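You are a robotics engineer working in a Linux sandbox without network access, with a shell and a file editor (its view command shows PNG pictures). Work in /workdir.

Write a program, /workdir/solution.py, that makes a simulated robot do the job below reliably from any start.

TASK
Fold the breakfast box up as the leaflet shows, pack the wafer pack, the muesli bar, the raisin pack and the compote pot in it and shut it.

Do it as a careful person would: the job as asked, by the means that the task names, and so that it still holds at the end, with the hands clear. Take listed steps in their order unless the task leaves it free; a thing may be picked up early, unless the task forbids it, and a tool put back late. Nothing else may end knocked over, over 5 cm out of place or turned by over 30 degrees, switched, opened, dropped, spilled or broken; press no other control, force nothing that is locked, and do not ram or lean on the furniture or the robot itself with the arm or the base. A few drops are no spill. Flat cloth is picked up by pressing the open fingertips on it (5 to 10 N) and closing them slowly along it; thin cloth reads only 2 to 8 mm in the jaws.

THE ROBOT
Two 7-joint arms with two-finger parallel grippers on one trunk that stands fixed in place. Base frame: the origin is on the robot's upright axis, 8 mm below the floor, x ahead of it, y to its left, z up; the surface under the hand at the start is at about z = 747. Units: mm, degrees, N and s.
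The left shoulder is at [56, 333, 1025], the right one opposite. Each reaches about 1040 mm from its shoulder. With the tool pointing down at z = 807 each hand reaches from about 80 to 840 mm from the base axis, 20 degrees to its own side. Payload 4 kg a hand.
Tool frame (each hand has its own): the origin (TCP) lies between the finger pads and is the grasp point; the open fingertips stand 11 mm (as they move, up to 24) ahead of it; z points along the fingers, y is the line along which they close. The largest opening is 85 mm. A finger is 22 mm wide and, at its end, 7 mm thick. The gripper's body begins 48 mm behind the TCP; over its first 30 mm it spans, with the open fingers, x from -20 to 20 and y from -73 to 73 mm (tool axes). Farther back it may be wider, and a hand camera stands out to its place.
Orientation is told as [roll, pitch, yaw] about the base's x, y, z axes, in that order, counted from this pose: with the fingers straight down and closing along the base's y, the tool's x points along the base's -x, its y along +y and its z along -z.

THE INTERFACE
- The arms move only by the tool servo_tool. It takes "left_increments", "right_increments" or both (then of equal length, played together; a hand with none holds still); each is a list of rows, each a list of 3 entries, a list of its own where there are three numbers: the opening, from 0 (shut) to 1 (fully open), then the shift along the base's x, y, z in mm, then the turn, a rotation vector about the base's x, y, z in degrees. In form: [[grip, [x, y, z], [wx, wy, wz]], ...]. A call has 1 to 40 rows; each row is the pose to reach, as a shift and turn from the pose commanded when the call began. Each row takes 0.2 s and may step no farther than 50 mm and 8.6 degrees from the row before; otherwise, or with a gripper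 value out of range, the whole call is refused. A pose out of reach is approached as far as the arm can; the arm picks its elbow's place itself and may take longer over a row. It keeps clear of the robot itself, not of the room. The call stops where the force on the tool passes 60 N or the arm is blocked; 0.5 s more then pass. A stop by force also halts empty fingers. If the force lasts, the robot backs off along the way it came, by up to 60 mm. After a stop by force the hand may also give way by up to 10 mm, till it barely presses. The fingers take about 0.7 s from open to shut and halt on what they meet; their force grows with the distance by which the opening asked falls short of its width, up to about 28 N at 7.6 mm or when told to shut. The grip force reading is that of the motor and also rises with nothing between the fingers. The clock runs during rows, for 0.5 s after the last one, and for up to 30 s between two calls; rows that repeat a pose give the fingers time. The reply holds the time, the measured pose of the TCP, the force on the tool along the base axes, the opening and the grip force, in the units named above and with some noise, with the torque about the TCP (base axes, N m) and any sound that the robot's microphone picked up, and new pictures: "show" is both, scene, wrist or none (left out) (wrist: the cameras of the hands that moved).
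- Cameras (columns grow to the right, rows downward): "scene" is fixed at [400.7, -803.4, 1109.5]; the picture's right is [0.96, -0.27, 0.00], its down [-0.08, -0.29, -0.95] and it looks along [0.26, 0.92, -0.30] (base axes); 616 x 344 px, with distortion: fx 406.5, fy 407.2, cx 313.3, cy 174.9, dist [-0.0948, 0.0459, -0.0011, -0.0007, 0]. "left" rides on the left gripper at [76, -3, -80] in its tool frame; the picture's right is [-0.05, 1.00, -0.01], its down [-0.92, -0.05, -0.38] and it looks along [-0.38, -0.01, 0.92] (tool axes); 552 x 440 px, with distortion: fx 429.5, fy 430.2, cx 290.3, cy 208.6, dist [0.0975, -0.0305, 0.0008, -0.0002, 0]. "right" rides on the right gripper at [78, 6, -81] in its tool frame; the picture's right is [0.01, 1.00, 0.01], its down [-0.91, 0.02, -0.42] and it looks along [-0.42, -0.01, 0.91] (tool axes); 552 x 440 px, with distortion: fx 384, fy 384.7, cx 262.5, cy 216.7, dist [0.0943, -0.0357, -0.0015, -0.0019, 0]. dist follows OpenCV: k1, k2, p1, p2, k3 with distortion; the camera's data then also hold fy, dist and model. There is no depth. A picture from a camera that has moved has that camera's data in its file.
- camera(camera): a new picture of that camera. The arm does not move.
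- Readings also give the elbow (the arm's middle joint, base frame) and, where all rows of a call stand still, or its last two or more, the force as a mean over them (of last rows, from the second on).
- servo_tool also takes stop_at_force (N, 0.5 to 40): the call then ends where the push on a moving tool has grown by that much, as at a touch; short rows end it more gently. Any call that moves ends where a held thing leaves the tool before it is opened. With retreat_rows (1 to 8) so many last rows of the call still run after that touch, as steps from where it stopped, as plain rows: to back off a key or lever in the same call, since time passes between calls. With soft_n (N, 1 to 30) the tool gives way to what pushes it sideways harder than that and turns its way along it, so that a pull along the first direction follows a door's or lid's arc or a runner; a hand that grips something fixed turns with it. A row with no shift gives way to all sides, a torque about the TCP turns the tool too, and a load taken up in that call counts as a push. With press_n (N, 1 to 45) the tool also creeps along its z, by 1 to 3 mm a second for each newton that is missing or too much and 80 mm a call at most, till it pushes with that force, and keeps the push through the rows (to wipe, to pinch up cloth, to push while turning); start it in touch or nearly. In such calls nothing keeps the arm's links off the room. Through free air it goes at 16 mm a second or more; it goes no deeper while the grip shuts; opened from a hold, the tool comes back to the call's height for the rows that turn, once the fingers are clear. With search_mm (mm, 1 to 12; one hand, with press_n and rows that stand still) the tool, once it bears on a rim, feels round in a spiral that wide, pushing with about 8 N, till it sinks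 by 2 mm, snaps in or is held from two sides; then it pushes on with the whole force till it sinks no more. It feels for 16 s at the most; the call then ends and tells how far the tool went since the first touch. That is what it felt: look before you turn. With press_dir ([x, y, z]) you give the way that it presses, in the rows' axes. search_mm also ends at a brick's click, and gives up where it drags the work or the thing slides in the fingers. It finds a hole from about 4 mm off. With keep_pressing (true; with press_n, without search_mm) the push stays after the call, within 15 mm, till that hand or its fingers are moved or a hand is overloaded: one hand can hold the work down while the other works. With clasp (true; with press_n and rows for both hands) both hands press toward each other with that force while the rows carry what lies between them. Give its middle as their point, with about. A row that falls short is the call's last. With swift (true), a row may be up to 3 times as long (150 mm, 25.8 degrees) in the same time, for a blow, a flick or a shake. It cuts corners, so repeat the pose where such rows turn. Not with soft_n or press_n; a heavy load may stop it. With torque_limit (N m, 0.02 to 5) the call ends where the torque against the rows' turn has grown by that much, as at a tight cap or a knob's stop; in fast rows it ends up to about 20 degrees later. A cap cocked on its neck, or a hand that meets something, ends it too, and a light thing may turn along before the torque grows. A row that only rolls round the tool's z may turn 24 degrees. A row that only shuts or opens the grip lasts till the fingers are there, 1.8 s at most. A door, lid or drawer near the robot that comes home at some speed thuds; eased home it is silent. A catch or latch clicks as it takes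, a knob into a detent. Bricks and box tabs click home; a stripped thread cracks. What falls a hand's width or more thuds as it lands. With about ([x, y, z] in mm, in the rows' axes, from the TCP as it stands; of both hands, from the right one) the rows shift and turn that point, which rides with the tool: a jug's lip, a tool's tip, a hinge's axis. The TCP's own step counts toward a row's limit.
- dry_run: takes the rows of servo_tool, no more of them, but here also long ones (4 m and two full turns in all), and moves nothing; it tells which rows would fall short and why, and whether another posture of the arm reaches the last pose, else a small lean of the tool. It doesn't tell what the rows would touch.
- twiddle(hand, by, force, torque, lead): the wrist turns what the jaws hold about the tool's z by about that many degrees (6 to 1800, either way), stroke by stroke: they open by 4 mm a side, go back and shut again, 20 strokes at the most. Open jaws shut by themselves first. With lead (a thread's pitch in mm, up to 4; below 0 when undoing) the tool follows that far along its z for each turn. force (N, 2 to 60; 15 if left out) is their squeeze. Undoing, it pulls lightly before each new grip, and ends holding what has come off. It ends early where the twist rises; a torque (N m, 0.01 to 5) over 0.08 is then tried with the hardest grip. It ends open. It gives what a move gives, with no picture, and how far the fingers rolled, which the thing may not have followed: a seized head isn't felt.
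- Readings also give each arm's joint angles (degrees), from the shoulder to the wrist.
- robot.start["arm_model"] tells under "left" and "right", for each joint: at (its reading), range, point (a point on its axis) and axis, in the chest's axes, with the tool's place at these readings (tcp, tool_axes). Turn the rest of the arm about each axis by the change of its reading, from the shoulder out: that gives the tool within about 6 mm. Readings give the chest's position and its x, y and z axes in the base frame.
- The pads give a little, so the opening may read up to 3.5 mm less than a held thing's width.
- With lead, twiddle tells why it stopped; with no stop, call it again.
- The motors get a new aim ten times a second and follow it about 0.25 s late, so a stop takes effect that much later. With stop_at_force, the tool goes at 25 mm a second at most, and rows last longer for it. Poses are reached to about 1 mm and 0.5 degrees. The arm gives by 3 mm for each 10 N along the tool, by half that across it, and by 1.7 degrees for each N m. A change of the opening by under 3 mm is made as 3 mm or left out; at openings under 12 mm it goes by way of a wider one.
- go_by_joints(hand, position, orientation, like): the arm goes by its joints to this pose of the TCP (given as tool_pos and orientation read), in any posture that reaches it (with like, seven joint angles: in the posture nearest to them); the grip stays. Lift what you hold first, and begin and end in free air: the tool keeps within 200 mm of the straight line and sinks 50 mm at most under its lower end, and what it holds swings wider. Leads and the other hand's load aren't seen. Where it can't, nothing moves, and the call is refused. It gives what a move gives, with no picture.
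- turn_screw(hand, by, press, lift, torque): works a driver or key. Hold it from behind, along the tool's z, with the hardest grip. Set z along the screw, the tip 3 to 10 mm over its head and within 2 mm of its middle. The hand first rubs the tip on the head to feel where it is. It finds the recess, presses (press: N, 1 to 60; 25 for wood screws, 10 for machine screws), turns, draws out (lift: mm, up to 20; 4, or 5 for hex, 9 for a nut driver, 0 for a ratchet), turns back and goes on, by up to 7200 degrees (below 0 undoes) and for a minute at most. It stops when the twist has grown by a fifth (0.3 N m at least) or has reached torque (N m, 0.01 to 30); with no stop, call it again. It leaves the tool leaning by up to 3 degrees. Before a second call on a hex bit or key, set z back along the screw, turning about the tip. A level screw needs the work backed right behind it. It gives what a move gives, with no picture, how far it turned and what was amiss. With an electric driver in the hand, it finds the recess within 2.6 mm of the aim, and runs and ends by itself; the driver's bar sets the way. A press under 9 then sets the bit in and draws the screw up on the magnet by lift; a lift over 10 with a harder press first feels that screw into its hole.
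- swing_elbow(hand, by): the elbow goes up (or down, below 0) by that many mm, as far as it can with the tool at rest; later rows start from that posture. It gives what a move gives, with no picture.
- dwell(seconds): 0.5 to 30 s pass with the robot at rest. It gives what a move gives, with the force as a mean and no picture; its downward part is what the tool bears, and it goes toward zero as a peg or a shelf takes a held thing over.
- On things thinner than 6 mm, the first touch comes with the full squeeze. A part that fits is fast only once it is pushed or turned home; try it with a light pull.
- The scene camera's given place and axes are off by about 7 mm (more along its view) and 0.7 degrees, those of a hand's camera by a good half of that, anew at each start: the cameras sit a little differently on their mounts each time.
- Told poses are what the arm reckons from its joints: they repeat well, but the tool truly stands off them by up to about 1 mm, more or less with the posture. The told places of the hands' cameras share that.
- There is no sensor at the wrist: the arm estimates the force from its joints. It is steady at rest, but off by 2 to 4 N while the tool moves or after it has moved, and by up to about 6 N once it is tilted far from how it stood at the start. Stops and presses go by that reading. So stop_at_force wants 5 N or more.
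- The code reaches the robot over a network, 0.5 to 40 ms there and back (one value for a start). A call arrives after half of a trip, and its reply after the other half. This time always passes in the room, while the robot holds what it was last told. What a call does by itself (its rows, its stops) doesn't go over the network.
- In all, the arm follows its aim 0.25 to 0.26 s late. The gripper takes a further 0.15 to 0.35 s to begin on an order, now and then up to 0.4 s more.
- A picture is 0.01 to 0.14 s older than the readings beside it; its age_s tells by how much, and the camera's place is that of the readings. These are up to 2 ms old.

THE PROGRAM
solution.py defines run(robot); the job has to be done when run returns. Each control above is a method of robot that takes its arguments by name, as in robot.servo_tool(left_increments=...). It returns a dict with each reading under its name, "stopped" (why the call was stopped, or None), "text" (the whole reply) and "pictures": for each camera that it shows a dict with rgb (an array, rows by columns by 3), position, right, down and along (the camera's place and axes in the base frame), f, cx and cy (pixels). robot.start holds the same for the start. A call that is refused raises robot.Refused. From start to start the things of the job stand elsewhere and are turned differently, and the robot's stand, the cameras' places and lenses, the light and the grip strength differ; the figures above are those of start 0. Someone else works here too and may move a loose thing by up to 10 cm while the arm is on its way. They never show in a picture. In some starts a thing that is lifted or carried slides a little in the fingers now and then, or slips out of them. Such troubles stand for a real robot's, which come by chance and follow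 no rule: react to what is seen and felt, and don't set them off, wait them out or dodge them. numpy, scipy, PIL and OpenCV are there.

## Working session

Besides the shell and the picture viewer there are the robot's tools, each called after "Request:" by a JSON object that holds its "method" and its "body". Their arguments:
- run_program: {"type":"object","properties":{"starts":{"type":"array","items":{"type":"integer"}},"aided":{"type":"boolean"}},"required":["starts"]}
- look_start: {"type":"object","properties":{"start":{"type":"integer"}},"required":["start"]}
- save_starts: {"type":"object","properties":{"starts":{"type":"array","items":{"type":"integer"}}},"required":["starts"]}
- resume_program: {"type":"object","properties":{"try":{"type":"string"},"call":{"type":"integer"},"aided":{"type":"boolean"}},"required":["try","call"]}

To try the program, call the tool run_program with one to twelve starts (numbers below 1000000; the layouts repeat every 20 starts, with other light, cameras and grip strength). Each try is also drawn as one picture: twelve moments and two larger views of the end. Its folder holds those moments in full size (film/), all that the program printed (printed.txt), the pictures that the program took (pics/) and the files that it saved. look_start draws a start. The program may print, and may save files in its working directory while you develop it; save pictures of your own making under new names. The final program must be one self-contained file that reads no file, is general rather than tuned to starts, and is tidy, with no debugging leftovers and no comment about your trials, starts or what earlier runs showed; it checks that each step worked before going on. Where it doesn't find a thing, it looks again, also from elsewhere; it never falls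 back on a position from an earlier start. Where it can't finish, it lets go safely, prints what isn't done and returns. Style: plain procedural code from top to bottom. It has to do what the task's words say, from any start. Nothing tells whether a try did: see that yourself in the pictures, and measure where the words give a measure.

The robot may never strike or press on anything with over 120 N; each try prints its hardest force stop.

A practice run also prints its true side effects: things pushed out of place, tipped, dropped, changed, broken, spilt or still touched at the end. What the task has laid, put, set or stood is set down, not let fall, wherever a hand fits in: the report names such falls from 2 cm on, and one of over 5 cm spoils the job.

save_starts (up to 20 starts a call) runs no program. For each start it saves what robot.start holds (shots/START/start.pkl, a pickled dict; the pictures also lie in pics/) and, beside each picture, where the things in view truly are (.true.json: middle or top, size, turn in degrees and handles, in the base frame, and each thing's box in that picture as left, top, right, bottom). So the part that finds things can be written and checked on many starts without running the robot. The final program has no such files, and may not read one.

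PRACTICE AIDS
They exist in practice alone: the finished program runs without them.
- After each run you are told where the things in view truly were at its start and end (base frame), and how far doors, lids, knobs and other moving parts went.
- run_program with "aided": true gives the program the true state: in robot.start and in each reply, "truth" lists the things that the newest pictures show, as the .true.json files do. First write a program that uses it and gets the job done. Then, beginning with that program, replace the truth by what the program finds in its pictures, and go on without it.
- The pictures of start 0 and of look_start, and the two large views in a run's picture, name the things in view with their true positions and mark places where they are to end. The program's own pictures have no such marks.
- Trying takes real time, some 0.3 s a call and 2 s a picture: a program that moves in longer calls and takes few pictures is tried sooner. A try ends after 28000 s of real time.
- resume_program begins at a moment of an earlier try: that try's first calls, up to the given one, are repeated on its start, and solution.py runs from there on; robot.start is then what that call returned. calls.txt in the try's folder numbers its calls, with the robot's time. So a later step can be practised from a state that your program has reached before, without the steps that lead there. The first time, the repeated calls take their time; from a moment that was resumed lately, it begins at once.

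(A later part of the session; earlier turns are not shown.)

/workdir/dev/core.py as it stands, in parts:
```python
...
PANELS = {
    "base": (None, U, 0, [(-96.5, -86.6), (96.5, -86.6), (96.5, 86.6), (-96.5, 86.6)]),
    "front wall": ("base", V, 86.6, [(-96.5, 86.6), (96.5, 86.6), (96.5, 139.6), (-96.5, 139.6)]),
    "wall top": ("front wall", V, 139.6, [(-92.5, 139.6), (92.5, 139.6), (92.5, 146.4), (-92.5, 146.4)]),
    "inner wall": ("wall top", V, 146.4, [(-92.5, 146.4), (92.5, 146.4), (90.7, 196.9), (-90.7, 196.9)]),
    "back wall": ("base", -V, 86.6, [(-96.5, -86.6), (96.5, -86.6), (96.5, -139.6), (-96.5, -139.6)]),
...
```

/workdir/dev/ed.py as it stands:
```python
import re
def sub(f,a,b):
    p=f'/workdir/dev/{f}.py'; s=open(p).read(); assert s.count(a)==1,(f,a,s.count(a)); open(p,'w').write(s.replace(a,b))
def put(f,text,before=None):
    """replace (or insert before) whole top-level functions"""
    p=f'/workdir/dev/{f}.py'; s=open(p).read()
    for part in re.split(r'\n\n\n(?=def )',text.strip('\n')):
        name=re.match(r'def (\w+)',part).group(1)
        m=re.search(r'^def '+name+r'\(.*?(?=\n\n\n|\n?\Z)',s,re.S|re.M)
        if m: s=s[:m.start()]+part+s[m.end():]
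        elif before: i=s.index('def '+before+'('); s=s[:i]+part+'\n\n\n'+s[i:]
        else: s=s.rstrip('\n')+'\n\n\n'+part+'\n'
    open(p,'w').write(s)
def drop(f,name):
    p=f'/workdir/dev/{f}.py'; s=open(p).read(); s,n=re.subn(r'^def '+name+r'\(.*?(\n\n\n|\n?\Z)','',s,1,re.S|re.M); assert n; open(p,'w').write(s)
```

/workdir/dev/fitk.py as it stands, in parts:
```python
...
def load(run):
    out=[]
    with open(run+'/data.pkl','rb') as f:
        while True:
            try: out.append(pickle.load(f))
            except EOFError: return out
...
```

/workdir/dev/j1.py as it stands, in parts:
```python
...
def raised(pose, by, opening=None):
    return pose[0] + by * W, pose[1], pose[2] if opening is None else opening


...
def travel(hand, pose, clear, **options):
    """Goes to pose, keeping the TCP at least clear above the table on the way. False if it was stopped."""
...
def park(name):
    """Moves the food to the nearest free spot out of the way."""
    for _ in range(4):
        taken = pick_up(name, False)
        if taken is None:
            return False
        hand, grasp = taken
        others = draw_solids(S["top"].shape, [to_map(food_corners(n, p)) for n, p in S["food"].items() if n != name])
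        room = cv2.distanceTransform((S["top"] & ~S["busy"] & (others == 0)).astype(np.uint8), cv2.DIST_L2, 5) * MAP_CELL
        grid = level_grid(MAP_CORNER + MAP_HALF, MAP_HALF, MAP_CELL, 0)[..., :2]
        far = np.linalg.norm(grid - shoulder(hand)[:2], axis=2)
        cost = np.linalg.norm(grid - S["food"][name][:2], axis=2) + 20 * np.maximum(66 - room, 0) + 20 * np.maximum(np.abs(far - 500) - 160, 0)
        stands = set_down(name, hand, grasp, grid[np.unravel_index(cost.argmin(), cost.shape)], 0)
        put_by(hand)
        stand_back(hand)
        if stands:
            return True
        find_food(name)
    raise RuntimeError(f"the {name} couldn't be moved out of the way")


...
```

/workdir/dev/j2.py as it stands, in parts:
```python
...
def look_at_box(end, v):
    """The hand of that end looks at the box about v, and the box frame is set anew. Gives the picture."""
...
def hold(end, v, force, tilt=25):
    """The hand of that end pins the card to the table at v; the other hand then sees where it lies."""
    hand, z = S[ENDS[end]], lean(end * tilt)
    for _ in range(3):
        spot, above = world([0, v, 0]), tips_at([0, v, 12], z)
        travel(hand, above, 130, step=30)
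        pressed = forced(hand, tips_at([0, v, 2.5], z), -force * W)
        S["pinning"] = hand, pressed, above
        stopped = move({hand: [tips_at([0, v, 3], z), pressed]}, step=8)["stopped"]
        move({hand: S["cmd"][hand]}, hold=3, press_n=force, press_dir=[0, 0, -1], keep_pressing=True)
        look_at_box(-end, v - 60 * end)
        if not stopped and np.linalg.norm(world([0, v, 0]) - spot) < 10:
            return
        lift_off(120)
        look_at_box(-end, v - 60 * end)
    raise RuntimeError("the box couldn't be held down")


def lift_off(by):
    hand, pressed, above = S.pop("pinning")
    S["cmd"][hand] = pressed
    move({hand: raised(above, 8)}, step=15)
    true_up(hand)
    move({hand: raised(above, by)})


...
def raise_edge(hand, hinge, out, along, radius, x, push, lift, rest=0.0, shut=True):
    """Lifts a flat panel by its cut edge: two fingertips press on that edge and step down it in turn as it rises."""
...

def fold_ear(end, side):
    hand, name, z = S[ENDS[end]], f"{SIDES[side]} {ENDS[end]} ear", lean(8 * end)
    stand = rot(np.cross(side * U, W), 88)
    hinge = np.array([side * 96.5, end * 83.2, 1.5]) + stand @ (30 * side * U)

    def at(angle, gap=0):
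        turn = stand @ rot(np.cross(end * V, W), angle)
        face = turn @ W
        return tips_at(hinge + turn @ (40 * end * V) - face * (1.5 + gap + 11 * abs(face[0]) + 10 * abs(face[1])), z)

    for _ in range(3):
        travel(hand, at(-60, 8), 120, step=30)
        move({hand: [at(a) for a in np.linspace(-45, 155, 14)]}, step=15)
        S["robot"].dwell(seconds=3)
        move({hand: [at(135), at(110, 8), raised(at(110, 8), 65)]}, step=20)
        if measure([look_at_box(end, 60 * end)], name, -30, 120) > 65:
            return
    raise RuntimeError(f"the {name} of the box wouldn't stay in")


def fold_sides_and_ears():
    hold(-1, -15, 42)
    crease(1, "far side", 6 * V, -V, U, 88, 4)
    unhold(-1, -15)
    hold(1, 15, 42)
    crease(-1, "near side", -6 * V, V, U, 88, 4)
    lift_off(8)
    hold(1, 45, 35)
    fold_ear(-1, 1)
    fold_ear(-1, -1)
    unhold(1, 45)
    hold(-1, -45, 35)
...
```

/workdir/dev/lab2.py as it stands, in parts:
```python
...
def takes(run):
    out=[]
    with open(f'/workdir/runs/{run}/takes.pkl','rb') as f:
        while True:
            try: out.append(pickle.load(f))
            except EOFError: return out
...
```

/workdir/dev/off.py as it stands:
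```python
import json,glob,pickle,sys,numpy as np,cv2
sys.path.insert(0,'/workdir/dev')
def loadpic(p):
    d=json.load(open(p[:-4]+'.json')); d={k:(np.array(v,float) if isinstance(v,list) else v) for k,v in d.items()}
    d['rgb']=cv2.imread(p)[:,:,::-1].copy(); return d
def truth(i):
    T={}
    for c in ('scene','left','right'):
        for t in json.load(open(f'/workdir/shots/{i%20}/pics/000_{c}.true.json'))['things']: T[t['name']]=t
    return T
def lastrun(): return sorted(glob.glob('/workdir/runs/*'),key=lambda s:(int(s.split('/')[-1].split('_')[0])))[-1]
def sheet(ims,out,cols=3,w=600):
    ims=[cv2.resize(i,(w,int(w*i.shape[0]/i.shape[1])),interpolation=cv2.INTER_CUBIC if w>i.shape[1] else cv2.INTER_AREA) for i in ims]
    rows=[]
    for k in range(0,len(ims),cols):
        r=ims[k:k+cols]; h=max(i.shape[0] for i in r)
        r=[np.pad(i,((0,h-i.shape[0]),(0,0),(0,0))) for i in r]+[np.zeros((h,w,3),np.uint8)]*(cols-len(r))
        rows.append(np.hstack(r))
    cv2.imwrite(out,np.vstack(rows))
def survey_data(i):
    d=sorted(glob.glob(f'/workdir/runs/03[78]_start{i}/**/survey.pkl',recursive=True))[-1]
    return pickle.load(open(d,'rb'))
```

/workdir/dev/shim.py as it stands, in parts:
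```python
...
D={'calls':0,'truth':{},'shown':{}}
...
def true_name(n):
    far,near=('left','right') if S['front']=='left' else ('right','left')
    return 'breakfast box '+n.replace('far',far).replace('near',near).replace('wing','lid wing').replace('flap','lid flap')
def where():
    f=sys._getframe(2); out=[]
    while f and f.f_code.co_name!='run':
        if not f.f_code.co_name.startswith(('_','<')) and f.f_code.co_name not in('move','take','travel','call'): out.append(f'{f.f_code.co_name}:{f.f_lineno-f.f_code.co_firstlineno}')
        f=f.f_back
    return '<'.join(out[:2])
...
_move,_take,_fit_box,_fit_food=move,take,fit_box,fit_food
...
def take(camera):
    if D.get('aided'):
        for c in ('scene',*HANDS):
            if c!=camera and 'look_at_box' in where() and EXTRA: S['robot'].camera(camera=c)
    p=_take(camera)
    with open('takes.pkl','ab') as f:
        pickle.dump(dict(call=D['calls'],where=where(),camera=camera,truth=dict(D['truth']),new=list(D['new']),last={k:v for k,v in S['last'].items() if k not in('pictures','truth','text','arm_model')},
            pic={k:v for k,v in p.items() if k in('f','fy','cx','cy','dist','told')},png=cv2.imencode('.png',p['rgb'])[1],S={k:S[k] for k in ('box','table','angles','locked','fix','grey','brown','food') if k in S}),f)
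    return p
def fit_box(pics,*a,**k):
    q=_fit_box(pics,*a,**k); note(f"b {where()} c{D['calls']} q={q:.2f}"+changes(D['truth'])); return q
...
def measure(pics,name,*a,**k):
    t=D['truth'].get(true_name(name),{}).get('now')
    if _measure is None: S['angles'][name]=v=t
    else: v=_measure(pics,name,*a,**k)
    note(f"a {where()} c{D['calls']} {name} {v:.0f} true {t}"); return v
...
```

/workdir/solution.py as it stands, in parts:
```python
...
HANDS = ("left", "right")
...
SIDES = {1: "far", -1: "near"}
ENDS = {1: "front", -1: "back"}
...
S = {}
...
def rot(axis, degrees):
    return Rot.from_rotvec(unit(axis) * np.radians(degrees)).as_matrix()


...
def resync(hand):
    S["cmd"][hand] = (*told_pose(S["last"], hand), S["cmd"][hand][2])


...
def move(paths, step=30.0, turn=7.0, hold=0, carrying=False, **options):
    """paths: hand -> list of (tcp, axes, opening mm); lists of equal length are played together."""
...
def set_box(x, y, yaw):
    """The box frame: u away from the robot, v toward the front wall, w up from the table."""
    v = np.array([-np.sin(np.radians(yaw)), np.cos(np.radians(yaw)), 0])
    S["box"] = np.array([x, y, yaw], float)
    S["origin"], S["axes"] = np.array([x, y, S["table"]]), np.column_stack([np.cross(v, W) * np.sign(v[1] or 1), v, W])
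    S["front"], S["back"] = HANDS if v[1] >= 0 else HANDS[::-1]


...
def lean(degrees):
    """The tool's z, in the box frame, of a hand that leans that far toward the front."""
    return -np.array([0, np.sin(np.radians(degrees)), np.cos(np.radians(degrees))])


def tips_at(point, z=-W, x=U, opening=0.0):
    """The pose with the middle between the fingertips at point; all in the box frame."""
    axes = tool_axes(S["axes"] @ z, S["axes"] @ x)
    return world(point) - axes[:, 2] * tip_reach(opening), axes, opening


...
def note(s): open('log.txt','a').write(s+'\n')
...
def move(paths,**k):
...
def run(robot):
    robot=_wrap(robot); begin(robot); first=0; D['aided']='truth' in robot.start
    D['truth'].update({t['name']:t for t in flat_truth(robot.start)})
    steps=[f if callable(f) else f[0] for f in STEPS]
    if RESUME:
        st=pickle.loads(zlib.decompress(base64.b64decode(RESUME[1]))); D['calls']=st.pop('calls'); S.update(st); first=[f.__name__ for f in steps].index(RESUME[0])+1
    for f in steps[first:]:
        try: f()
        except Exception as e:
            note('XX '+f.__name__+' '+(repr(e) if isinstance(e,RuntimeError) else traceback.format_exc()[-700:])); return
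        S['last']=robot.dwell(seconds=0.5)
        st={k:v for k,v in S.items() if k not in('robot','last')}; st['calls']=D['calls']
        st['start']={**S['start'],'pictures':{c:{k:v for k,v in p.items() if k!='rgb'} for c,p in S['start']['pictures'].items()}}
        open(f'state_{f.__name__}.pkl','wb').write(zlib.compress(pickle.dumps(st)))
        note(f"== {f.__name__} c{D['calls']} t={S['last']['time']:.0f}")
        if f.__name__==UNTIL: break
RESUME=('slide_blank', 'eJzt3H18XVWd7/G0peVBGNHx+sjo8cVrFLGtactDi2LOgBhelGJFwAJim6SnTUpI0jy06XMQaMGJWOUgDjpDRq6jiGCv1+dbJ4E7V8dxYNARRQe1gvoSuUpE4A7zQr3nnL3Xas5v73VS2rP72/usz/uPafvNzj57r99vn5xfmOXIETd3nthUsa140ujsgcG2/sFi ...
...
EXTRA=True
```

Request:
{"method": "resume_program", "body": {"try": "045_start11", "call": 175, "aided": true}}

```text
start 11: the program ran to its end; ended at 401 s after 98 calls; force stops 1, the hardest at 60 N; side effects: none; picture: runs/046_start11/film.png
truly, at the start (base frame, mm): breakfast box middle [405.0, -5.0, 742.0], turned 174.0 degrees; wafer pack middle [370.0, 458.0, 752.0], turned -25.0 degrees; breakfast box inside top [405.0, -6.0, 743.0], turned 174.0 degrees; muesli bar middle [555.0, 366.0, 750.0], turned 61.0 degrees; raisin pack middle [431.0, -482.0, 750.0], turned 74.0 degrees; compote pot middle [517.0, -421.0, 753.0], turned 38.0 degrees; breakfast box left lid wing middle [494.0, -239.0, 742.0], turned to 0.0 degrees (shut 90.0, open 0.0); breakfast box left back ear middle [516.0, -129.0, 742.0], turned to 0.0 degrees (shut 90.0, open 0.0); breakfast box inner wall middle [422.0, 167.0, 742.0], turned to -0.0 degrees (shut 90.0, open 0.0); breakfast box wall top middle [419.0, 138.0, 742.0], turned to -0.0 degrees (shut 90.0, open 0.0);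 breakfast box left front ear middle [539.0, 95.0, 742.0], turned to -0.0 degrees (shut 90.0, open 0.0); breakfast box front wall middle [416.0, 108.0, 742.0], turned to -0.0 degrees (shut 90.0, open 0.0); breakfast box lid middle [383.0, -225.0, 742.0], turned to 0.0 degrees (shut 90.0, open 0.0); breakfast box back wall middle [394.0, -117.0, 742.0], turned to -0.0 degrees (shut 90.0, open 0.0); breakfast box left side middle [527.0, -17.0, 742.0], turned to 0.0 degrees (shut 90.0, open 0.0); breakfast box lid flap middle [372.0, -328.0, 742.0], turned to 0.0 degrees (shut 90.0, open 0.0)
truly, at the end (base frame, mm): breakfast box middle [479.0, 232.0, 742.0], turned 172.0 degrees; wafer pack middle [366.0, 485.0, 752.0], turned 0.0 degrees; breakfast box inside top [479.0, 230.0, 743.0], turned 172.0 degrees; muesli bar middle [644.0, 398.0, 750.0], turned -3.0 degrees; raisin pack middle [431.0, -482.0, 750.0], turned 74.0 degrees; compote pot middle [517.0, -421.0, 753.0], turned 38.0 degrees; breakfast box back wall middle [464.0, 119.0, 742.0], turned to 0.0 degrees (shut 90.0, open 0.0); breakfast box right back ear middle [391.0, 143.0, 771.0], turned to 55.7 degrees (shut 90.0, open 0.0); breakfast box left back ear middle [539.0, 136.0, 773.0], turned to 83.7 degrees (shut 90.0, open 0.0); breakfast box right side middle [380.0, 245.0, 768.0], turned to 82.9 degrees (shut 90.0, open 0.0); breakfast box left side middle [579.0, 218.0, 768.0], turned to 81.0 degrees (shut 90.0, open 0.0); breakfast box lid middle [449.0, 12.0, 742.0], turned to 0.0 degrees (shut 90.0, open 0.0); breakfast box front wall middle [494.0, 344.0, 742.0], turned to -0.0 degrees (shut 90.0, open 0.0); breakfast box right lid wing middle [337.0, 24.0, 742.0], turned to 0.2 degrees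 (shut 90.0, open 0.0); breakfast box right front ear middle [388.0, 357.0, 767.0], turned to -15.3 degrees (shut 90.0, open 0.0); breakfast box left lid wing middle [560.0, -6.0, 742.0], turned to 0.2 degrees (shut 90.0, open 0.0)
truly, parts that move: breakfast box left lid wing turns from 90 (shut) to 0 (open) degrees: 0 at the start, 0 to 0.2 on the way, 0.2 at the end; breakfast box left back ear turns from 90 (shut) to 0 (open) degrees: 0 at the start, -41.5 to 148.7 on the way, 83.7 at the end; breakfast box inner wall turns from 90 (shut) to 0 (open) degrees: -0 at the start, -0 to -0 on the way, -0 at the end; breakfast box wall top turns from 90 (shut) to 0 (open) degrees: -0 at the start, -0 to -0 on the way, 0 at the end; breakfast box left front ear turns from 90 (shut) to 0 (open) degrees: -0 at the start, -41.5 to -0 on the way, -14.2 at the end; breakfast box front wall turns from 90 (shut) to 0 (open) degrees: -0 at the start, -0 to 0.9 on the way, -0 at the end; breakfast box lid turns from 90 (shut) to 0 (open) degrees: 0 at the start, -0.5 to 0 on the way, 0 at the end; breakfast box back wall turns from 90 (shut) to 0 (open) degrees: -0 at the start, -0 to 0.4 on the way, 0 at the end
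```

```bash
cd /workdir && WD=150 ./G '^(XX|==|!!|a |m true_up|m lift_off)'
```

```text
# 046_start11
m true_up:5<look_at_box:5 c192 t=293 l[20.8, 137.4, 292.6] F[0, -1, 0] o84.7 g0
a crease:17<fold_sides_and_ears:2 c195 far side 86 true 85.8
m lift_off:3<unhold:1 c196 t=294 r[0.8, -15.9, 17.5] F[1, 0, -1] o0.0 g24
m true_up:5<lift_off:4 c197 t=295 r[1.1, -16.1, 21.0] F[1, 0, -2] o0.0 g23
m lift_off:5<unhold:1 c198 t=297 r[0.7, -15.9, 121.7] F[0, -1, 0] o0.0 g23
a crease:17<fold_sides_and_ears:5 c222 near side 86 true 85.6
m lift_off:3<fold_sides_and_ears:6 c223 t=333 l[-0.1, 16.1, 21.3] F[2, -2, 0] o0.0 g23
m lift_off:5<fold_sides_and_ears:6 c224 t=333 l[-0.1, 15.9, 21.1] F[2, -2, 0] o0.0 g23
a fold_ear:15<fold_sides_and_ears:8 c239 far back ear 84 true 84.1
m true_up:5<fold_ear:11 c241 t=356 r[-144.4, -81.8, 29.9] F[1, 1, 0] o0.0 g24
!! fold_ear:12<fold_sides_and_ears:9 stopped in row 15 (left hand): the force on the tool passed its limit at 60 N (the readings are from after the st
m true_up:5<look_at_box:5 c246 t=368 r[82.5, -154.0, 272.3] F[0, -2, -1] o85.1 g0
a fold_ear:15<fold_sides_and_ears:9 c253 near back ear 56 true 55.7
a fold_ear:15<fold_sides_and_ears:9 c261 near back ear 56 true 55.7
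a fold_ear:15<fold_sides_and_ears:9 c273 near back ear 56 true 55.7
XX fold_sides_and_ears RuntimeError("the near back ear of the box wouldn't stay in")
```

```bash
cd /workdir && awk '/c222 near/{f=1} f' runs/046_start11/log.txt | head -26 | cut -c1-400; sed -n '243,247p' runs/046_start11/calls.txt | cut -c1-300; grep -n "" runs/046_start11/calls.txt | sed -n '66,72p' | cut -c1-300
```

```text
a crease:17<fold_sides_and_ears:5 c222 near side 86 true 85.6
m lift_off:3<fold_sides_and_ears:6 c223 t=333 l[-0.1, 16.1, 21.3] F[2, -2, 0] o0.0 g23
m lift_off:5<fold_sides_and_ears:6 c224 t=333 l[-0.1, 15.9, 21.1] F[2, -2, 0] o0.0 g23
m hold:5<fold_sides_and_ears:7 c225 t=334 l[-0.2, 45.4, 13.0] F[1, -1, 1] o0.0 g23
m hold:8<fold_sides_and_ears:7 c226 t=336 l[0.7, 45.3, 2.8] F[3, -2, 35] o0.0 g23
m hold:9<fold_sides_and_ears:7 c227 t=337 l[0.7, 45.3, 2.8] F[3, -1, 35] o0.0 g23
m look_at_box:5<hold:10 c228 t=338 r[83.5, -108.7, 270.8] F[2, 0, 0] o85.1 g0
b look_at_box:7<hold:10 c231 q=0.85 box[-0.5, -1.0, 0.3] 0.5
m fold_ear:11<fold_sides_and_ears:8 c232 t=341 r[145.7, -82.8, 29.1] F[1, 1, 0] o0.0 g23
m fold_ear:12<fold_sides_and_ears:8 c233 t=344 r[67.2, -53.8, 31.6] F[0, -1, -1] o0.0 g23
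m fold_ear:14<fold_sides_and_ears:8 c235 t=350 r[53.0, -90.2, 97.3] F[0, -1, 0] o0.0 g24
m look_at_box:5<fold_ear:15 c236 t=352 r[84.0, -154.4, 271.2] F[1, 0, -2] o85.1 g0
b look_at_box:7<fold_ear:15 c239 q=0.64 Ls=79 Lbe=84 box[-4.6, -0.5, 0.3] 1.7
a fold_ear:15<fold_sides_and_ears:8 c239 far back ear 84 true 84.1
m fold_ear:11<fold_sides_and_ears:9 c240 t=355 r[-142.2, -82.9, 28.3] F[1, 1, 1] o0.0 g23
m true_up:5<fold_ear:11 c241 t=356 r[-144.4, -81.8, 29.9] F[1, 1, 0] o0.0 g24
m fold_ear:12<fold_sides_and_ears:9 c242 t=360 r[-60.0, -84.7, 34.9] F[-1, 1, -1] o0.0 g24
!! fold_ear:12<fold_sides_and_ears:9 stopped in row 15 (left hand): the force on the tool passed its limit at 60 N (the readings are from after the stop); the commanded pose is now the measured one
m fold_ear:14<fold_sides_and_ears:9 c244 t=365 r[-50.9, -92.6, 98.6] F[-1, 0, 0] o0.0 g23
m look_at_box:5<fold_ear:15 c245 t=367 r[83.9, -156.3, 271.9] F[-1, 0, -1] o85.1 g0
m true_up:5<look_at_box:5 c246 t=368 r[82.5, -154.0, 272.3] F[0, -2, -1] o85.1 g0
b look_at_box:7<fold_ear:15 c249 q=0.00 Ls=81 Lfe=-14 Rbe=56 box[12.2, 41.0, 0.3] 3.7
b look_at_box:11<fold_ear:15 c249 q=0.56 box[-4.6, -2.9, 0.3] 1.8
m look_at_box:5<fold_ear:15 c250 t=370 r[93.7, -103.2, 313.9] F[0, 1, 0] o85.1 g0
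b look_at_box:7<fold_ear:15 c253 q=0.77 box[-2.5, -1.0, 0.3] 1.2
a fold_ear:15<fold_sides_and_ears:9 c253 near back ear 56 true 55.7
243 363.1 s dwell
244 365.0 s servo_tool
245 367.1 s servo_tool
246 367.8 s servo_tool
247 367.8 s camera
66:66 121.3 s servo_tool
67:67 122.3 s dwell
68:68 123.3 s dwell
69:69 124.3 s dwell
70:70 125.3 s dwell
71:71 126.7 s servo_tool
72:72 128.0 s servo_tool
```

```bash
cd /workdir && python3 -c "
import sys; sys.path.insert(0,'dev')
from lab2 import *
for t in takes('046_start11'):
    l=t['last']; print(t['call'],t['where'][:30],l['left_tool_pos'],l['left_orientation'],l['left_contact_force'],l['left_joint angles'],t['truth']['breakfast box']['centre'])
" | tail -9
```

```text
209 look_at_box:6<hold:10 [446.2, 124.9, 765.1] [25.0, 0.0, 179.0] [4.0, -4.8, 42.3] [-19.1, 52.6, -44.6, 115.5, 29.2, 19.2, -37.0] [445.0, 97.0, 742.0]
222 look_at_box:6<crease:17 [446.3, 125.0, 765.1] [25.0, 0.0, 179.0] [4.2, -4.3, 42.6] [-19.1, 52.6, -44.6, 115.5, 29.2, 19.2, -36.9] [445.0, 97.0, 742.0]
231 look_at_box:6<hold:10 [447.1, 154.0, 764.9] [25.1, 0.2, 179.0] [2.5, -1.9, 34.6] [-23.8, 52.7, -45.4, 116.3, 28.8, 20.3, -32.9] [442.0, 99.0, 742.0]
239 look_at_box:6<fold_ear:15 [446.7, 154.3, 764.9] [25.0, 0.1, 179.0] [1.5, -0.6, 35.7] [-23.9, 52.7, -45.4, 116.3, 28.8, 20.4, -32.8] [442.0, 99.0, 742.0]
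249 look_at_box:6<fold_ear:15 [452.2, 169.4, 768.3] [23.3, 0.3, -179.8] [1.1, -2.6, 0.8] [-24.4, 51.2, -44.6, 116.1, 28.4, 21.4, -33.0] [460.0, 140.0, 742.0]
253 look_at_box:6<fold_ear:15 [452.2, 169.6, 768.4] [23.3, 0.3, -179.8] [1.2, -1.8, 0.3] [-24.4, 51.1, -44.6, 116.2, 28.4, 21.4, -33.0] [460.0, 140.0, 742.0]
261 look_at_box:6<fold_ear:15 [452.3, 169.4, 768.4] [23.3, 0.3, -179.8] [0.9, -2.0, -0.3] [-24.4, 51.1, -44.6, 116.1, 28.4, 21.4, -33.0] [471.0, 187.0, 742.0]
269 look_at_box:6<fold_ear:15 [452.3, 169.3, 768.4] [23.3, 0.3, -179.8] [0.6, -1.9, -0.3] [-24.3, 51.1, -44.6, 116.1, 28.4, 21.4, -33.0] [479.0, 232.0, 742.0]
273 look_at_box:6<fold_ear:15 [452.3, 169.6, 768.4] [23.3, 0.3, -179.7] [0.9, -1.6, -0.3] [-24.4, 51.1, -44.6, 116.2, 28.4, 21.4, -33.0] [479.0, 232.0, 742.0]
```

View /workdir/runs/046_start11/film.png

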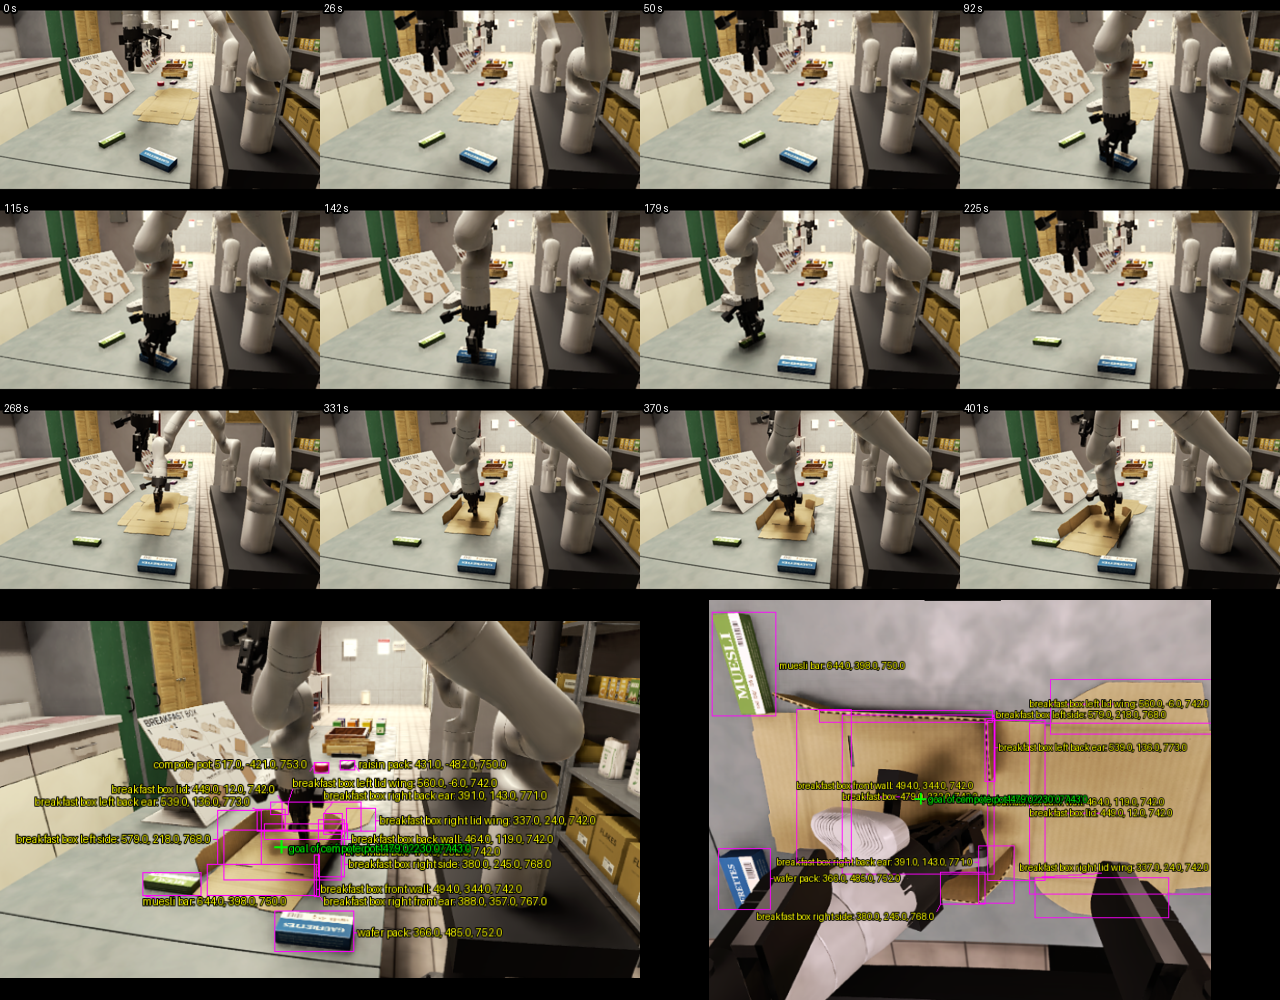

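```bash
cd /workdir && cat > M <<'EOF'
#!/usr/bin/env python3
# M [-r run stage] [-t run call] [-u stage] [-w fn,fn] [-x] [-e x1] [--final]
import glob,base64,pickle,argparse,zlib
a=argparse.ArgumentParser(); a.add_argument('-r',nargs=2); a.add_argument('-t',nargs=2); a.add_argument('-u'); a.add_argument('-e'); a.add_argument('-w',default=''); a.add_argument('-x',action='store_true'); a.add_argument('--final',action='store_true'); a=a.parse_args()
src='\n\n\n'.join(open(f'/workdir/dev/{f}.py').read().strip('\n') for f in ['core','see','j1','j2']+([] if a.final else ['shim'])+([a.e] if a.e else []))+'\n'
res=None
if a.r:
    d=glob.glob(f'/workdir/runs/{a.r[0]}')[0]; st=pickle.loads(zlib.decompress(open(f'{d}/state_{a.r[1]}.pkl','rb').read()))
    if a.t:
        with open(f'/workdir/runs/{a.t[0]}/takes.pkl','rb') as f:
            while True:
                try: t=pickle.load(f)
                except EOFError: break
                if t['call']>int(a.t[1]): break
        st.update(t['S']); st['calls']=int(a.t[1]); st['stale']=True
    res=(a.r[1],base64.b64encode(zlib.compress(pickle.dumps(st))).decode()); print('try',d.split('/')[-1],'call',st['calls'])
if not a.final: src+=f'RESUME={res!r}\nUNTIL={a.u!r}\nWATCH={[w for w in a.w.split(",") if w]!r}\nEXTRA={a.x}\n'
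compile(src,'solution.py','exec'); open('/workdir/solution.py','w').write(src)
EOF
cat > tmp/e.py <<'EOF'
import sys; sys.path.insert(0,'dev')
from ed import *
sub('shim',"first=[f.__name__ for f in steps].index(RESUME[0])+1","""names=[f.__name__ for f in steps]; first=names.index(RESUME[0])+1 if RESUME[0] in names else 0
        set_box(*S['box'])
        if S.pop('stale',0): [resync(h) for h in HANDS]""")
EOF
python3 tmp/e.py
cat > dev/x1.py <<'EOF'
def xp():
    end,side=-1,-1
    hand, name, z = S[ENDS[end]], f"{SIDES[side]} {ENDS[end]} ear", lean(8 * end)
    stand = rot(np.cross(side * U, W), 88)
    hinge = np.array([side * 96.5, end * 83.2, 1.5]) + stand @ (30 * side * U)
    def at(angle, gap=0):
        turn = stand @ rot(np.cross(end * V, W), angle)
        face = turn @ W
        return tips_at(hinge + turn @ (40 * end * V) - face * (1.5 + gap + 11 * abs(face[0]) + 10 * abs(face[1])), z)
    S['cmd'][hand]=at(-60,8)
    for a in np.linspace(-45, 155, 14):
        r=move({hand: at(a)}, step=15); note(f"X {a:.0f} {r['left_contact_force']} {r['left_elbow']} {r['right_elbow']}")
        if r['stopped']: break
STEPS=[xp]
EOF
./M -r 045_start11 slide_blank -t 046_start11 241 -e x1 -w xp
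```

```text
try 045_start11 call 241
```

Request:
{"method": "resume_program", "body": {"try": "046_start11", "call": 241, "aided": true}}

```text
start 11: the program ran to its end; ended at 368 s after 43 calls; force stops 0; side effects: bb box is still touched; bb box right back ear is still touched; picture: runs/047_start11/film.png
truly, at the start (base frame, mm): breakfast box middle [405.0, -5.0, 742.0], turned 174.0 degrees; wafer pack middle [370.0, 458.0, 752.0], turned -25.0 degrees; breakfast box inside top [405.0, -6.0, 743.0], turned 174.0 degrees; muesli bar middle [555.0, 366.0, 750.0], turned 61.0 degrees; raisin pack middle [431.0, -482.0, 750.0], turned 74.0 degrees; compote pot middle [517.0, -421.0, 753.0], turned 38.0 degrees; breakfast box left lid wing middle [494.0, -239.0, 742.0], turned to 0.0 degrees (shut 90.0, open 0.0); breakfast box left back ear middle [516.0, -129.0, 742.0], turned to 0.0 degrees (shut 90.0, open 0.0); breakfast box inner wall middle [422.0, 167.0, 742.0], turned to -0.0 degrees (shut 90.0, open 0.0); breakfast box wall top middle [419.0, 138.0, 742.0], turned to -0.0 degrees (shut 90.0, open 0.0); breakfast box left front ear middle [539.0, 95.0, 742.0], turned to -0.0 degrees (shut 90.0, open 0.0); breakfast box front wall middle [416.0, 108.0, 742.0], turned to -0.0 degrees (shut 90.0, open 0.0); breakfast box lid middle [383.0, -225.0, 742.0], turned to 0.0 degrees (shut 90.0, open 0.0); breakfast box back wall middle [394.0, -117.0, 742.0], turned to -0.0 degrees (shut 90.0, open 0.0); breakfast box left side middle [527.0, -17.0, 742.0], turned to 0.0 degrees (shut 90.0, open 0.0); breakfast box lid flap middle [372.0, -328.0, 742.0], turned to 0.0 degrees (shut 90.0, open 0.0)
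truly, at the end (base frame, mm): breakfast box middle [459.0, 141.0, 743.0], turned -178.0 degrees; wafer pack middle [366.0, 485.0, 752.0], turned 0.0 degrees; breakfast box inside top [459.0, 139.0, 745.0], turned -178.0 degrees; muesli bar middle [640.0, 396.0, 750.0], turned 0.0 degrees; compote pot middle [517.0, -421.0, 753.0], turned 38.0 degrees; breakfast box right back ear middle [387.0, 32.0, 769.0], turned to 38.2 degrees (shut 90.0, open 0.0); breakfast box right side middle [366.0, 138.0, 770.0], turned to 97.1 degrees (shut 90.0, open 0.0); breakfast box front wall middle [456.0, 254.0, 742.0], turned to 1.1 degrees (shut 90.0, open 0.0); breakfast box back wall middle [463.0, 27.0, 743.0], turned to -3.5 degrees (shut 90.0, open 0.0); breakfast box left side middle [558.0, 144.0, 770.0], turned to 85.0 degrees (shut 90.0, open 0.0); breakfast box wall top middle [455.0, 284.0, 742.0], turned to -0.0 degrees (shut 90.0, open 0.0); breakfast box right front ear middle [355.0, 249.0, 769.0], turned to -15.4 degrees (shut 90.0, open 0.0); breakfast box right lid wing middle [354.0, -87.0, 742.0], turned to 0.2 degrees (shut 90.0, open 0.0); breakfast box left back ear middle [532.0, 57.0, 773.0], turned to 84.0 degrees (shut 90.0, open 0.0); breakfast box left front ear middle [562.0, 256.0, 767.0], turned to -14.5 degrees (shut 90.0, open 0.0); breakfast box inner wall middle [454.0, 313.0, 742.0], turned to -0.0 degrees (shut 90.0, open 0.0)
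truly, parts that move: breakfast box left lid wing turns from 90 (shut) to 0 (open) degrees: 0 at the start, 0 to 0.2 on the way, 0.2 at the end; breakfast box left back ear turns from 90 (shut) to 0 (open) degrees: 0 at the start, -41.5 to 148.7 on the way, 84 at the end; breakfast box inner wall turns from 90 (shut) to 0 (open) degrees: -0 at the start, -0 to -0 on the way, -0 at the end; breakfast box wall top turns from 90 (shut) to 0 (open) degrees: -0 at the start, -0 to -0 on the way, -0 at the end; breakfast box left front ear turns from 90 (shut) to 0 (open) degrees: -0 at the start, -41.5 to -0 on the way, -14.5 at the end; breakfast box front wall turns from 90 (shut) to 0 (open) degrees: -0 at the start, -0 to 3.8 on the way, 1.1 at the end; breakfast box lid turns from 90 (shut) to 0 (open) degrees: 0 at the start, 0 to 12.4 on the way, 12.4 at the end; breakfast box back wall turns from 90 (shut) to 0 (open) degrees: -0 at the start, -16.1 to -0 on the way, -3.5 at the end
```

```bash
cd /workdir && WD=150 ./G '.'
```

```text
# 047_start11
m xp:11 c242 t=357 r[-137.7, -99.5, 30.6] F[-1, 0, -1] o0.0 g23 Rs=86 Ls=79 Rfe=-15 Lfe=-17 Rbe=-15 box[-4.6, -0.5, 0.3] 1.7
X -45 [1.7, -0.4, 35.7] [361.1, 471.0, 1283.1] [173.2, -124.9, 1373.9]
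m xp:11 c245 t=358 r[-131.8, -109.3, 30.8] F[1, 0, 0] o0.0 g23 box[-4.6, -0.5, 0.3] 1.7
X -30 [1.9, -0.6, 35.4] [361.1, 471.0, 1283.1] [176.1, -128.1, 1375.0]
m xp:11 c248 t=359 r[-122.3, -117.8, 31.0] F[-1, 0, -1] o0.0 g23 Rbe=-11 box[-4.6, -0.5, 0.3] 1.7
X -14 [1.8, -0.5, 35.4] [361.1, 471.0, 1283.1] [183.1, -133.0, 1375.0]
m xp:11 c251 t=359 r[-109.9, -123.6, 31.4] F[0, -1, -1] o0.0 g23 Rs=89 Rbe=3 box[-4.6, -0.5, 0.3] 1.7
X 1 [1.8, -0.6, 35.3] [361.1, 471.0, 1283.1] [191.0, -135.9, 1374.0]
m xp:11 c254 t=360 r[-101.1, -125.6, 32.0] F[-1, 0, -1] o0.0 g23 Rbe=16 box[-4.6, -0.5, 0.3] 1.7
X 17 [1.9, -0.6, 35.3] [361.1, 471.0, 1283.1] [196.0, -135.8, 1373.0]
m xp:11 c257 t=361 r[-90.5, -125.5, 32.2] F[-2, 0, -1] o0.0 g23 Rs=94 Rbe=27 box[-4.6, -0.5, 0.3] 1.7
X 32 [1.8, -0.6, 35.3] [361.1, 471.0, 1283.1] [200.9, -136.1, 1371.2]
m xp:11 c260 t=362 r[-86.2, -123.8, 32.4] F[-11, -5, 4] o0.0 g23 Rbe=32 box[-4.6, -0.5, 0.3] 1.7
X 47 [2.0, -0.4, 35.5] [361.1, 471.0, 1283.1] [205.0, -133.9, 1367.9]
m xp:11 c263 t=362 r[-76.4, -121.5, 33.0] F[-10, -12, 6] o0.0 g23 Rs=98 Rbe=34 Bw=-3 box[-1.7, 2.6, 1.3] 3.7 tilt1
X 63 [3.9, 3.2, 36.4] [359.1, 470.9, 1285.1] [209.2, -130.1, 1364.0]
m xp:11 c266 t=363 r[-66.5, -117.6, 33.4] F[-10, -23, 8] o0.0 g24 Rs=102 Fw=2 Bw=-7 Lid=5 box[2.2, 6.7, 2.3] 4.7 tilt2
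X 78 [6.1, 8.2, 35.7] [356.9, 471.0, 1287.0] [210.9, -125.0, 1360.0]
m xp:11 c269 t=364 r[-62.2, -111.2, 34.0] F[-10, -32, 11] o0.0 g23 Rs=106 Ls=81 Lfe=-15 Rbe=36 Bw=-10 Lid=8 box[4.1, 11.8, 3.3] 5.7 tilt2
X 93 [7.6, 16.0, 36.8] [356.1, 472.0, 1288.1] [210.1, -118.0, 1356.1]
m xp:11 c272 t=365 r[-59.6, -107.9, 34.4] F[-11, -41, 16] o0.0 g24 Rs=111 Ls=84 Fw=4 Bw=-15 Lid=12 box[4.0, 13.8, 5.3] 5.7 tilt3
X 109 [8.6, 18.3, 36.5] [354.9, 471.1, 1289.9] [208.9, -113.9, 1354.1]
m xp:11 c275 t=365 r[-60.2, -99.0, 34.3] F[-11, -41, 16] o0.0 g23 Rbe=38 box[5.8, 18.9, 5.3] 5.7 tilt4
X 124 [8.3, 18.8, 35.9] [354.2, 470.1, 1290.8] [205.9, -107.0, 1351.0]
m xp:11 c278 t=366 r[-63.8, -88.3, 33.2] F[-11, -38, 9] o0.0 g23 Rs=108 Lbe=84 Bw=-12 box[7.6, 28.9, 4.3] 4.7 tilt3
X 140 [7.5, 19.3, 37.4] [354.2, 470.1, 1290.8] [203.1, -101.2, 1348.0]
m xp:11 c281 t=367 r[-71.7, -70.8, 30.2] F[-10, -27, 7] o0.0 g23 Rs=98 Fw=1 Bw=-4 box[11.2, 41.0, 1.3] 3.7 tilt1
X 155 [6.9, 15.1, 31.0] [356.2, 469.7, 1290.0] [199.1, -94.9, 1345.1]
== xp c284 t=368
```

```bash
cd /workdir && cat > dev/x1.py <<'EOF'
def xp():
    end,side=-1,-1
    hand, name, z = S[ENDS[end]], f"{SIDES[side]} {ENDS[end]} ear", lean(8 * end)
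    stand = rot(np.cross(side * U, W), 90)
    def at(angle, gap=0):
        turn = stand @ rot(np.cross(end * V, W), angle)
        face, hinge = turn @ W, [side * 97, end * 83.2, np.interp(angle, [0, 90], [11, 27])]
        return tips_at(hinge + turn @ (np.interp(angle, [50, 100], [48, 40]) * end * V) - face * (1.5 + gap + 11 * abs(face[0]) + 10 * abs(face[1])), z)
    move({hand:at(-60,8)})
    for a in np.linspace(-45, 155, 14):
        r=move({hand: at(a)}, step=15)
        if r['stopped']: break
    S["robot"].dwell(seconds=3)
    move({hand: [at(135), at(110, 8), raised(at(110, 8), 65)]}, step=20)
STEPS=[xp]
EOF
./M -r 045_start11 slide_blank -t 046_start11 241 -e x1 -w xp
```

```text
try 045_start11 call 241
```

Request:
{"method": "resume_program", "body": {"try": "046_start11", "call": 241, "aided": true}}

```text
start 11: the program ran to its end; ended at 374 s after 50 calls; force stops 0; side effects: bb box is still touched; picture: runs/048_start11/film.png
truly, at the start (base frame, mm): breakfast box middle [405.0, -5.0, 742.0], turned 174.0 degrees; wafer pack middle [370.0, 458.0, 752.0], turned -25.0 degrees; breakfast box inside top [405.0, -6.0, 743.0], turned 174.0 degrees; muesli bar middle [555.0, 366.0, 750.0], turned 61.0 degrees; raisin pack middle [431.0, -482.0, 750.0], turned 74.0 degrees; compote pot middle [517.0, -421.0, 753.0], turned 38.0 degrees; breakfast box left lid wing middle [494.0, -239.0, 742.0], turned to 0.0 degrees (shut 90.0, open 0.0); breakfast box left back ear middle [516.0, -129.0, 742.0], turned to 0.0 degrees (shut 90.0, open 0.0); breakfast box inner wall middle [422.0, 167.0, 742.0], turned to -0.0 degrees (shut 90.0, open 0.0); breakfast box wall top middle [419.0, 138.0, 742.0], turned to -0.0 degrees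 (shut 90.0, open 0.0); breakfast box left front ear middle [539.0, 95.0, 742.0], turned to -0.0 degrees (shut 90.0, open 0.0); breakfast box front wall middle [416.0, 108.0, 742.0], turned to -0.0 degrees (shut 90.0, open 0.0); breakfast box lid middle [383.0, -225.0, 742.0], turned to 0.0 degrees (shut 90.0, open 0.0); breakfast box back wall middle [394.0, -117.0, 742.0], turned to -0.0 degrees (shut 90.0, open 0.0); breakfast box left side middle [527.0, -17.0, 742.0], turned to 0.0 degrees (shut 90.0, open 0.0); breakfast box lid flap middle [372.0, -328.0, 742.0], turned to 0.0 degrees (shut 90.0, open 0.0)
truly, at the end (base frame, mm): breakfast box middle [442.0, 99.0, 742.0], turned 180.0 degrees; wafer pack middle [366.0, 485.0, 752.0], turned 0.0 degrees; breakfast box inside top [442.0, 97.0, 743.0], turned 180.0 degrees; muesli bar middle [640.0, 396.0, 750.0], turned 0.0 degrees; raisin pack middle [431.0, -482.0, 750.0], turned 74.0 degrees; compote pot middle [517.0, -421.0, 753.0], turned 38.0 degrees; breakfast box front wall middle [442.0, 212.0, 742.0], turned to 0.1 degrees (shut 90.0, open 0.0); breakfast box right back ear middle [369.0, 13.0, 773.0], turned to 82.6 degrees (shut 90.0, open 0.0); breakfast box wall top middle [443.0, 242.0, 742.0], turned to -0.0 degrees (shut 90.0, open 0.0); breakfast box left side middle [543.0, 99.0, 768.0], turned to 78.9 degrees (shut 90.0, open 0.0); breakfast box left front ear middle [552.0, 210.0, 766.0], turned to -16.7 degrees (shut 90.0, open 0.0); breakfast box inner wall middle [443.0, 272.0, 742.0], turned to -0.0 degrees (shut 90.0, open 0.0); breakfast box right side middle [341.0, 100.0, 768.0], turned to 81.0 degrees (shut 90.0, open 0.0); breakfast box back wall middle [441.0, -14.0, 742.0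], turned to 0.0 degrees (shut 90.0, open 0.0); breakfast box right front ear middle [334.0, 211.0, 767.0], turned to -15.4 degrees (shut 90.0, open 0.0); breakfast box left back ear middle [514.0, 13.0, 773.0], turned to 84.1 degrees (shut 90.0, open 0.0)
truly, parts that move: breakfast box left lid wing turns from 90 (shut) to 0 (open) degrees: 0 at the start, 0 to 0 on the way, 0 at the end; breakfast box left back ear turns from 90 (shut) to 0 (open) degrees: 0 at the start, 0 to 84.1 on the way, 84.1 at the end; breakfast box inner wall turns from 90 (shut) to 0 (open) degrees: -0 at the start, -0 to -0 on the way, -0 at the end; breakfast box wall top turns from 90 (shut) to 0 (open) degrees: -0 at the start, -0 to -0 on the way, -0 at the end; breakfast box left front ear turns from 90 (shut) to 0 (open) degrees: -0 at the start, -16.8 to -0 on the way, -16.7 at the end; breakfast box front wall turns from 90 (shut) to 0 (open) degrees: -0 at the start, -0 to 0.1 on the way, 0.1 at the end; breakfast box lid turns from 90 (shut) to 0 (open) degrees: 0 at the start, 0 to 0 on the way, -0 at the end; breakfast box back wall turns from 90 (shut) to 0 (open) degrees: -0 at the start, -0 to -0 on the way, 0 at the end
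```

```bash
cd /workdir && WD=150 ./G '.' | cut -c14-
```

```text
=357 r[-149.8, -87.4, 10.9] F[-1, 0, 0] o0.0 g23 Rs=86 Ls=79 Rfe=-15 Lfe=-17 Rbe=-15 Lbe=84 box[-4.6, -0.5, 0.3] 1.7
t=358 r[-142.6, -106.1, 11.1] F[1, 0, 0] o0.0 g23 box[-4.6, -0.5, 0.3] 1.7
t=358 r[-134.4, -117.9, 11.6] F[0, 0, -1] o0.0 g23 box[-4.6, -0.5, 0.3] 1.7
t=359 r[-122.6, -126.9, 11.0] F[-1, 0, 0] o0.0 g23 Rbe=-10 box[-4.6, -0.5, 0.3] 1.7
t=360 r[-108.6, -132.4, 11.6] F[-1, 0, 0] o0.0 g23 Rs=88 Rbe=4 box[-4.6, -0.5, 0.3] 1.7
t=361 r[-97.2, -134.3, 14.1] F[-1, 0, -1] o0.0 g23 Rbe=18 box[-4.6, -0.5, 0.3] 1.7
t=362 r[-85.3, -133.2, 16.6] F[-2, -1, 0] o0.0 g24 Rbe=32 box[-4.6, -0.5, 0.3] 1.7
t=362 r[-72.3, -128.5, 19.4] F[-1, -1, 0] o0.0 g24 Rbe=48 box[-4.6, -0.5, 0.3] 1.7
t=363 r[-63.4, -118.8, 22.0] F[-1, -2, -1] o0.0 g23 Rbe=64 box[-4.6, -0.5, 0.3] 1.7
t=364 r[-57.3, -106.2, 24.9] F[0, -1, 0] o0.0 g23 Rbe=79 box[-4.6, -0.5, 0.3] 1.7
t=365 r[-55.1, -93.6, 27.3] F[1, -1, -1] o0.0 g24 Rs=86 Rbe=96 box[-4.6, -0.5, 0.3] 1.7
t=366 r[-54.2, -84.9, 27.5] F[0, 1, 0] o0.0 g23 Rbe=107 box[-4.6, -0.5, 0.3] 1.7
t=366 r[-54.6, -74.6, 27.5] F[0, 0, -1] o0.0 g24 Rbe=119 box[-4.6, -0.5, 0.3] 1.7
t=367 r[-58.4, -63.8, 26.7] F[0, 0, 0] o0.0 g24 Rs=84 Rbe=132 box[-4.6, -0.5, 0.3] 1.7
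t=368 r[-65.9, -54.1, 27.3] F[1, -2, -1] o0.0 g23 Rs=82 Rbe=146 box[-4.6, -0.5, 0.3] 1.7
t=373 r[-51.3, -91.3, 92.1] F[0, 0, -2] o0.0 g24 Rbe=83 box[-4.6, -0.5, 0.3] 1.7
374
```

```bash
cd /workdir && cat > tmp/e.py <<'EOF'
import sys; sys.path.insert(0,'dev')
from ed import *
put('j2','''def fold_ear(end, side):
    """The finger starts low and rises as it goes round: the side wall mustn't tip in, or the ear's corner jams on the floor."""
    hand, name, z = S[ENDS[end]], f"{SIDES[side]} {ENDS[end]} ear", lean(8 * end)

    def at(angle, gap=0):
        turn = rot(np.cross(side * U, W), 90) @ rot(np.cross(end * V, W), angle)
        face, hinge = turn @ W, [side * 97, end * 83.2, np.interp(angle, [0, 90], [11, 27])]
        point = hinge + turn @ (np.interp(angle, [50, 100], [48, 40]) * end * V)
        return tips_at(point - face * (1.5 + gap + 11 * abs(face[0]) + 10 * abs(face[1])), z)

    for _ in range(3):
        keep_hold()
        travel(hand, at(-60, 8), 120, step=30)
        if move({hand: [at(a) for a in np.linspace(-45, 155, 14)]}, step=15, stop_at_force=16)["stopped"]:
            move({hand: [at(10, 8), raised(at(10, 8), 75)]}, step=20)
        else:
            S["robot"].dwell(seconds=3)
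            move({hand: [at(135), at(110, 8), raised(at(110, 8), 65)]}, step=20)
        S["angles"][name] = 83
        if measure([look_at_box(end, 60 * end)], name, -30, 120) > 65:
            return
    raise RuntimeError(f"the {name} of the box wouldn't stay in")


def keep_hold():
    """Pins the card anew if the holding hand has been knocked off it."""
    if S["last"][S["pinning"][0] + "_contact_force"][2] < 15:
        lift_off(110)
        look_at_box(*S["hold"][:2])
        hold(*S["hold"])
''','unhold')
sub('j2','''        S["pinning"] = hand, pressed, above
''','''        S["pinning"], S["hold"] = (hand, pressed, above), (end, v, force, tilt)
''')
sub('j2','''    for _ in range(4):
        raise_edge(hand, hinge''','''    for _ in range(4):
        keep_hold()
        raise_edge(hand, hinge''')
sub('j2','''    for _ in range(4):
        raise_edge(hand, 86.6''','''    for _ in range(4):
        keep_hold()
        raise_edge(hand, 86.6''')
sub('shim','''    p=_take(camera)
''','''    p=_take(camera)
    if EXTRA and 'look_at_box' in where():
        for n in PANELS:
            t=D['truth'].get(true_name(n),{}).get('now')
            if t is not None and (abs(t)>2 or n in S['angles']): S['angles'][n]=t
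''')
EOF
python3 tmp/e.py && ./M -x
```

```text
(no output)
```

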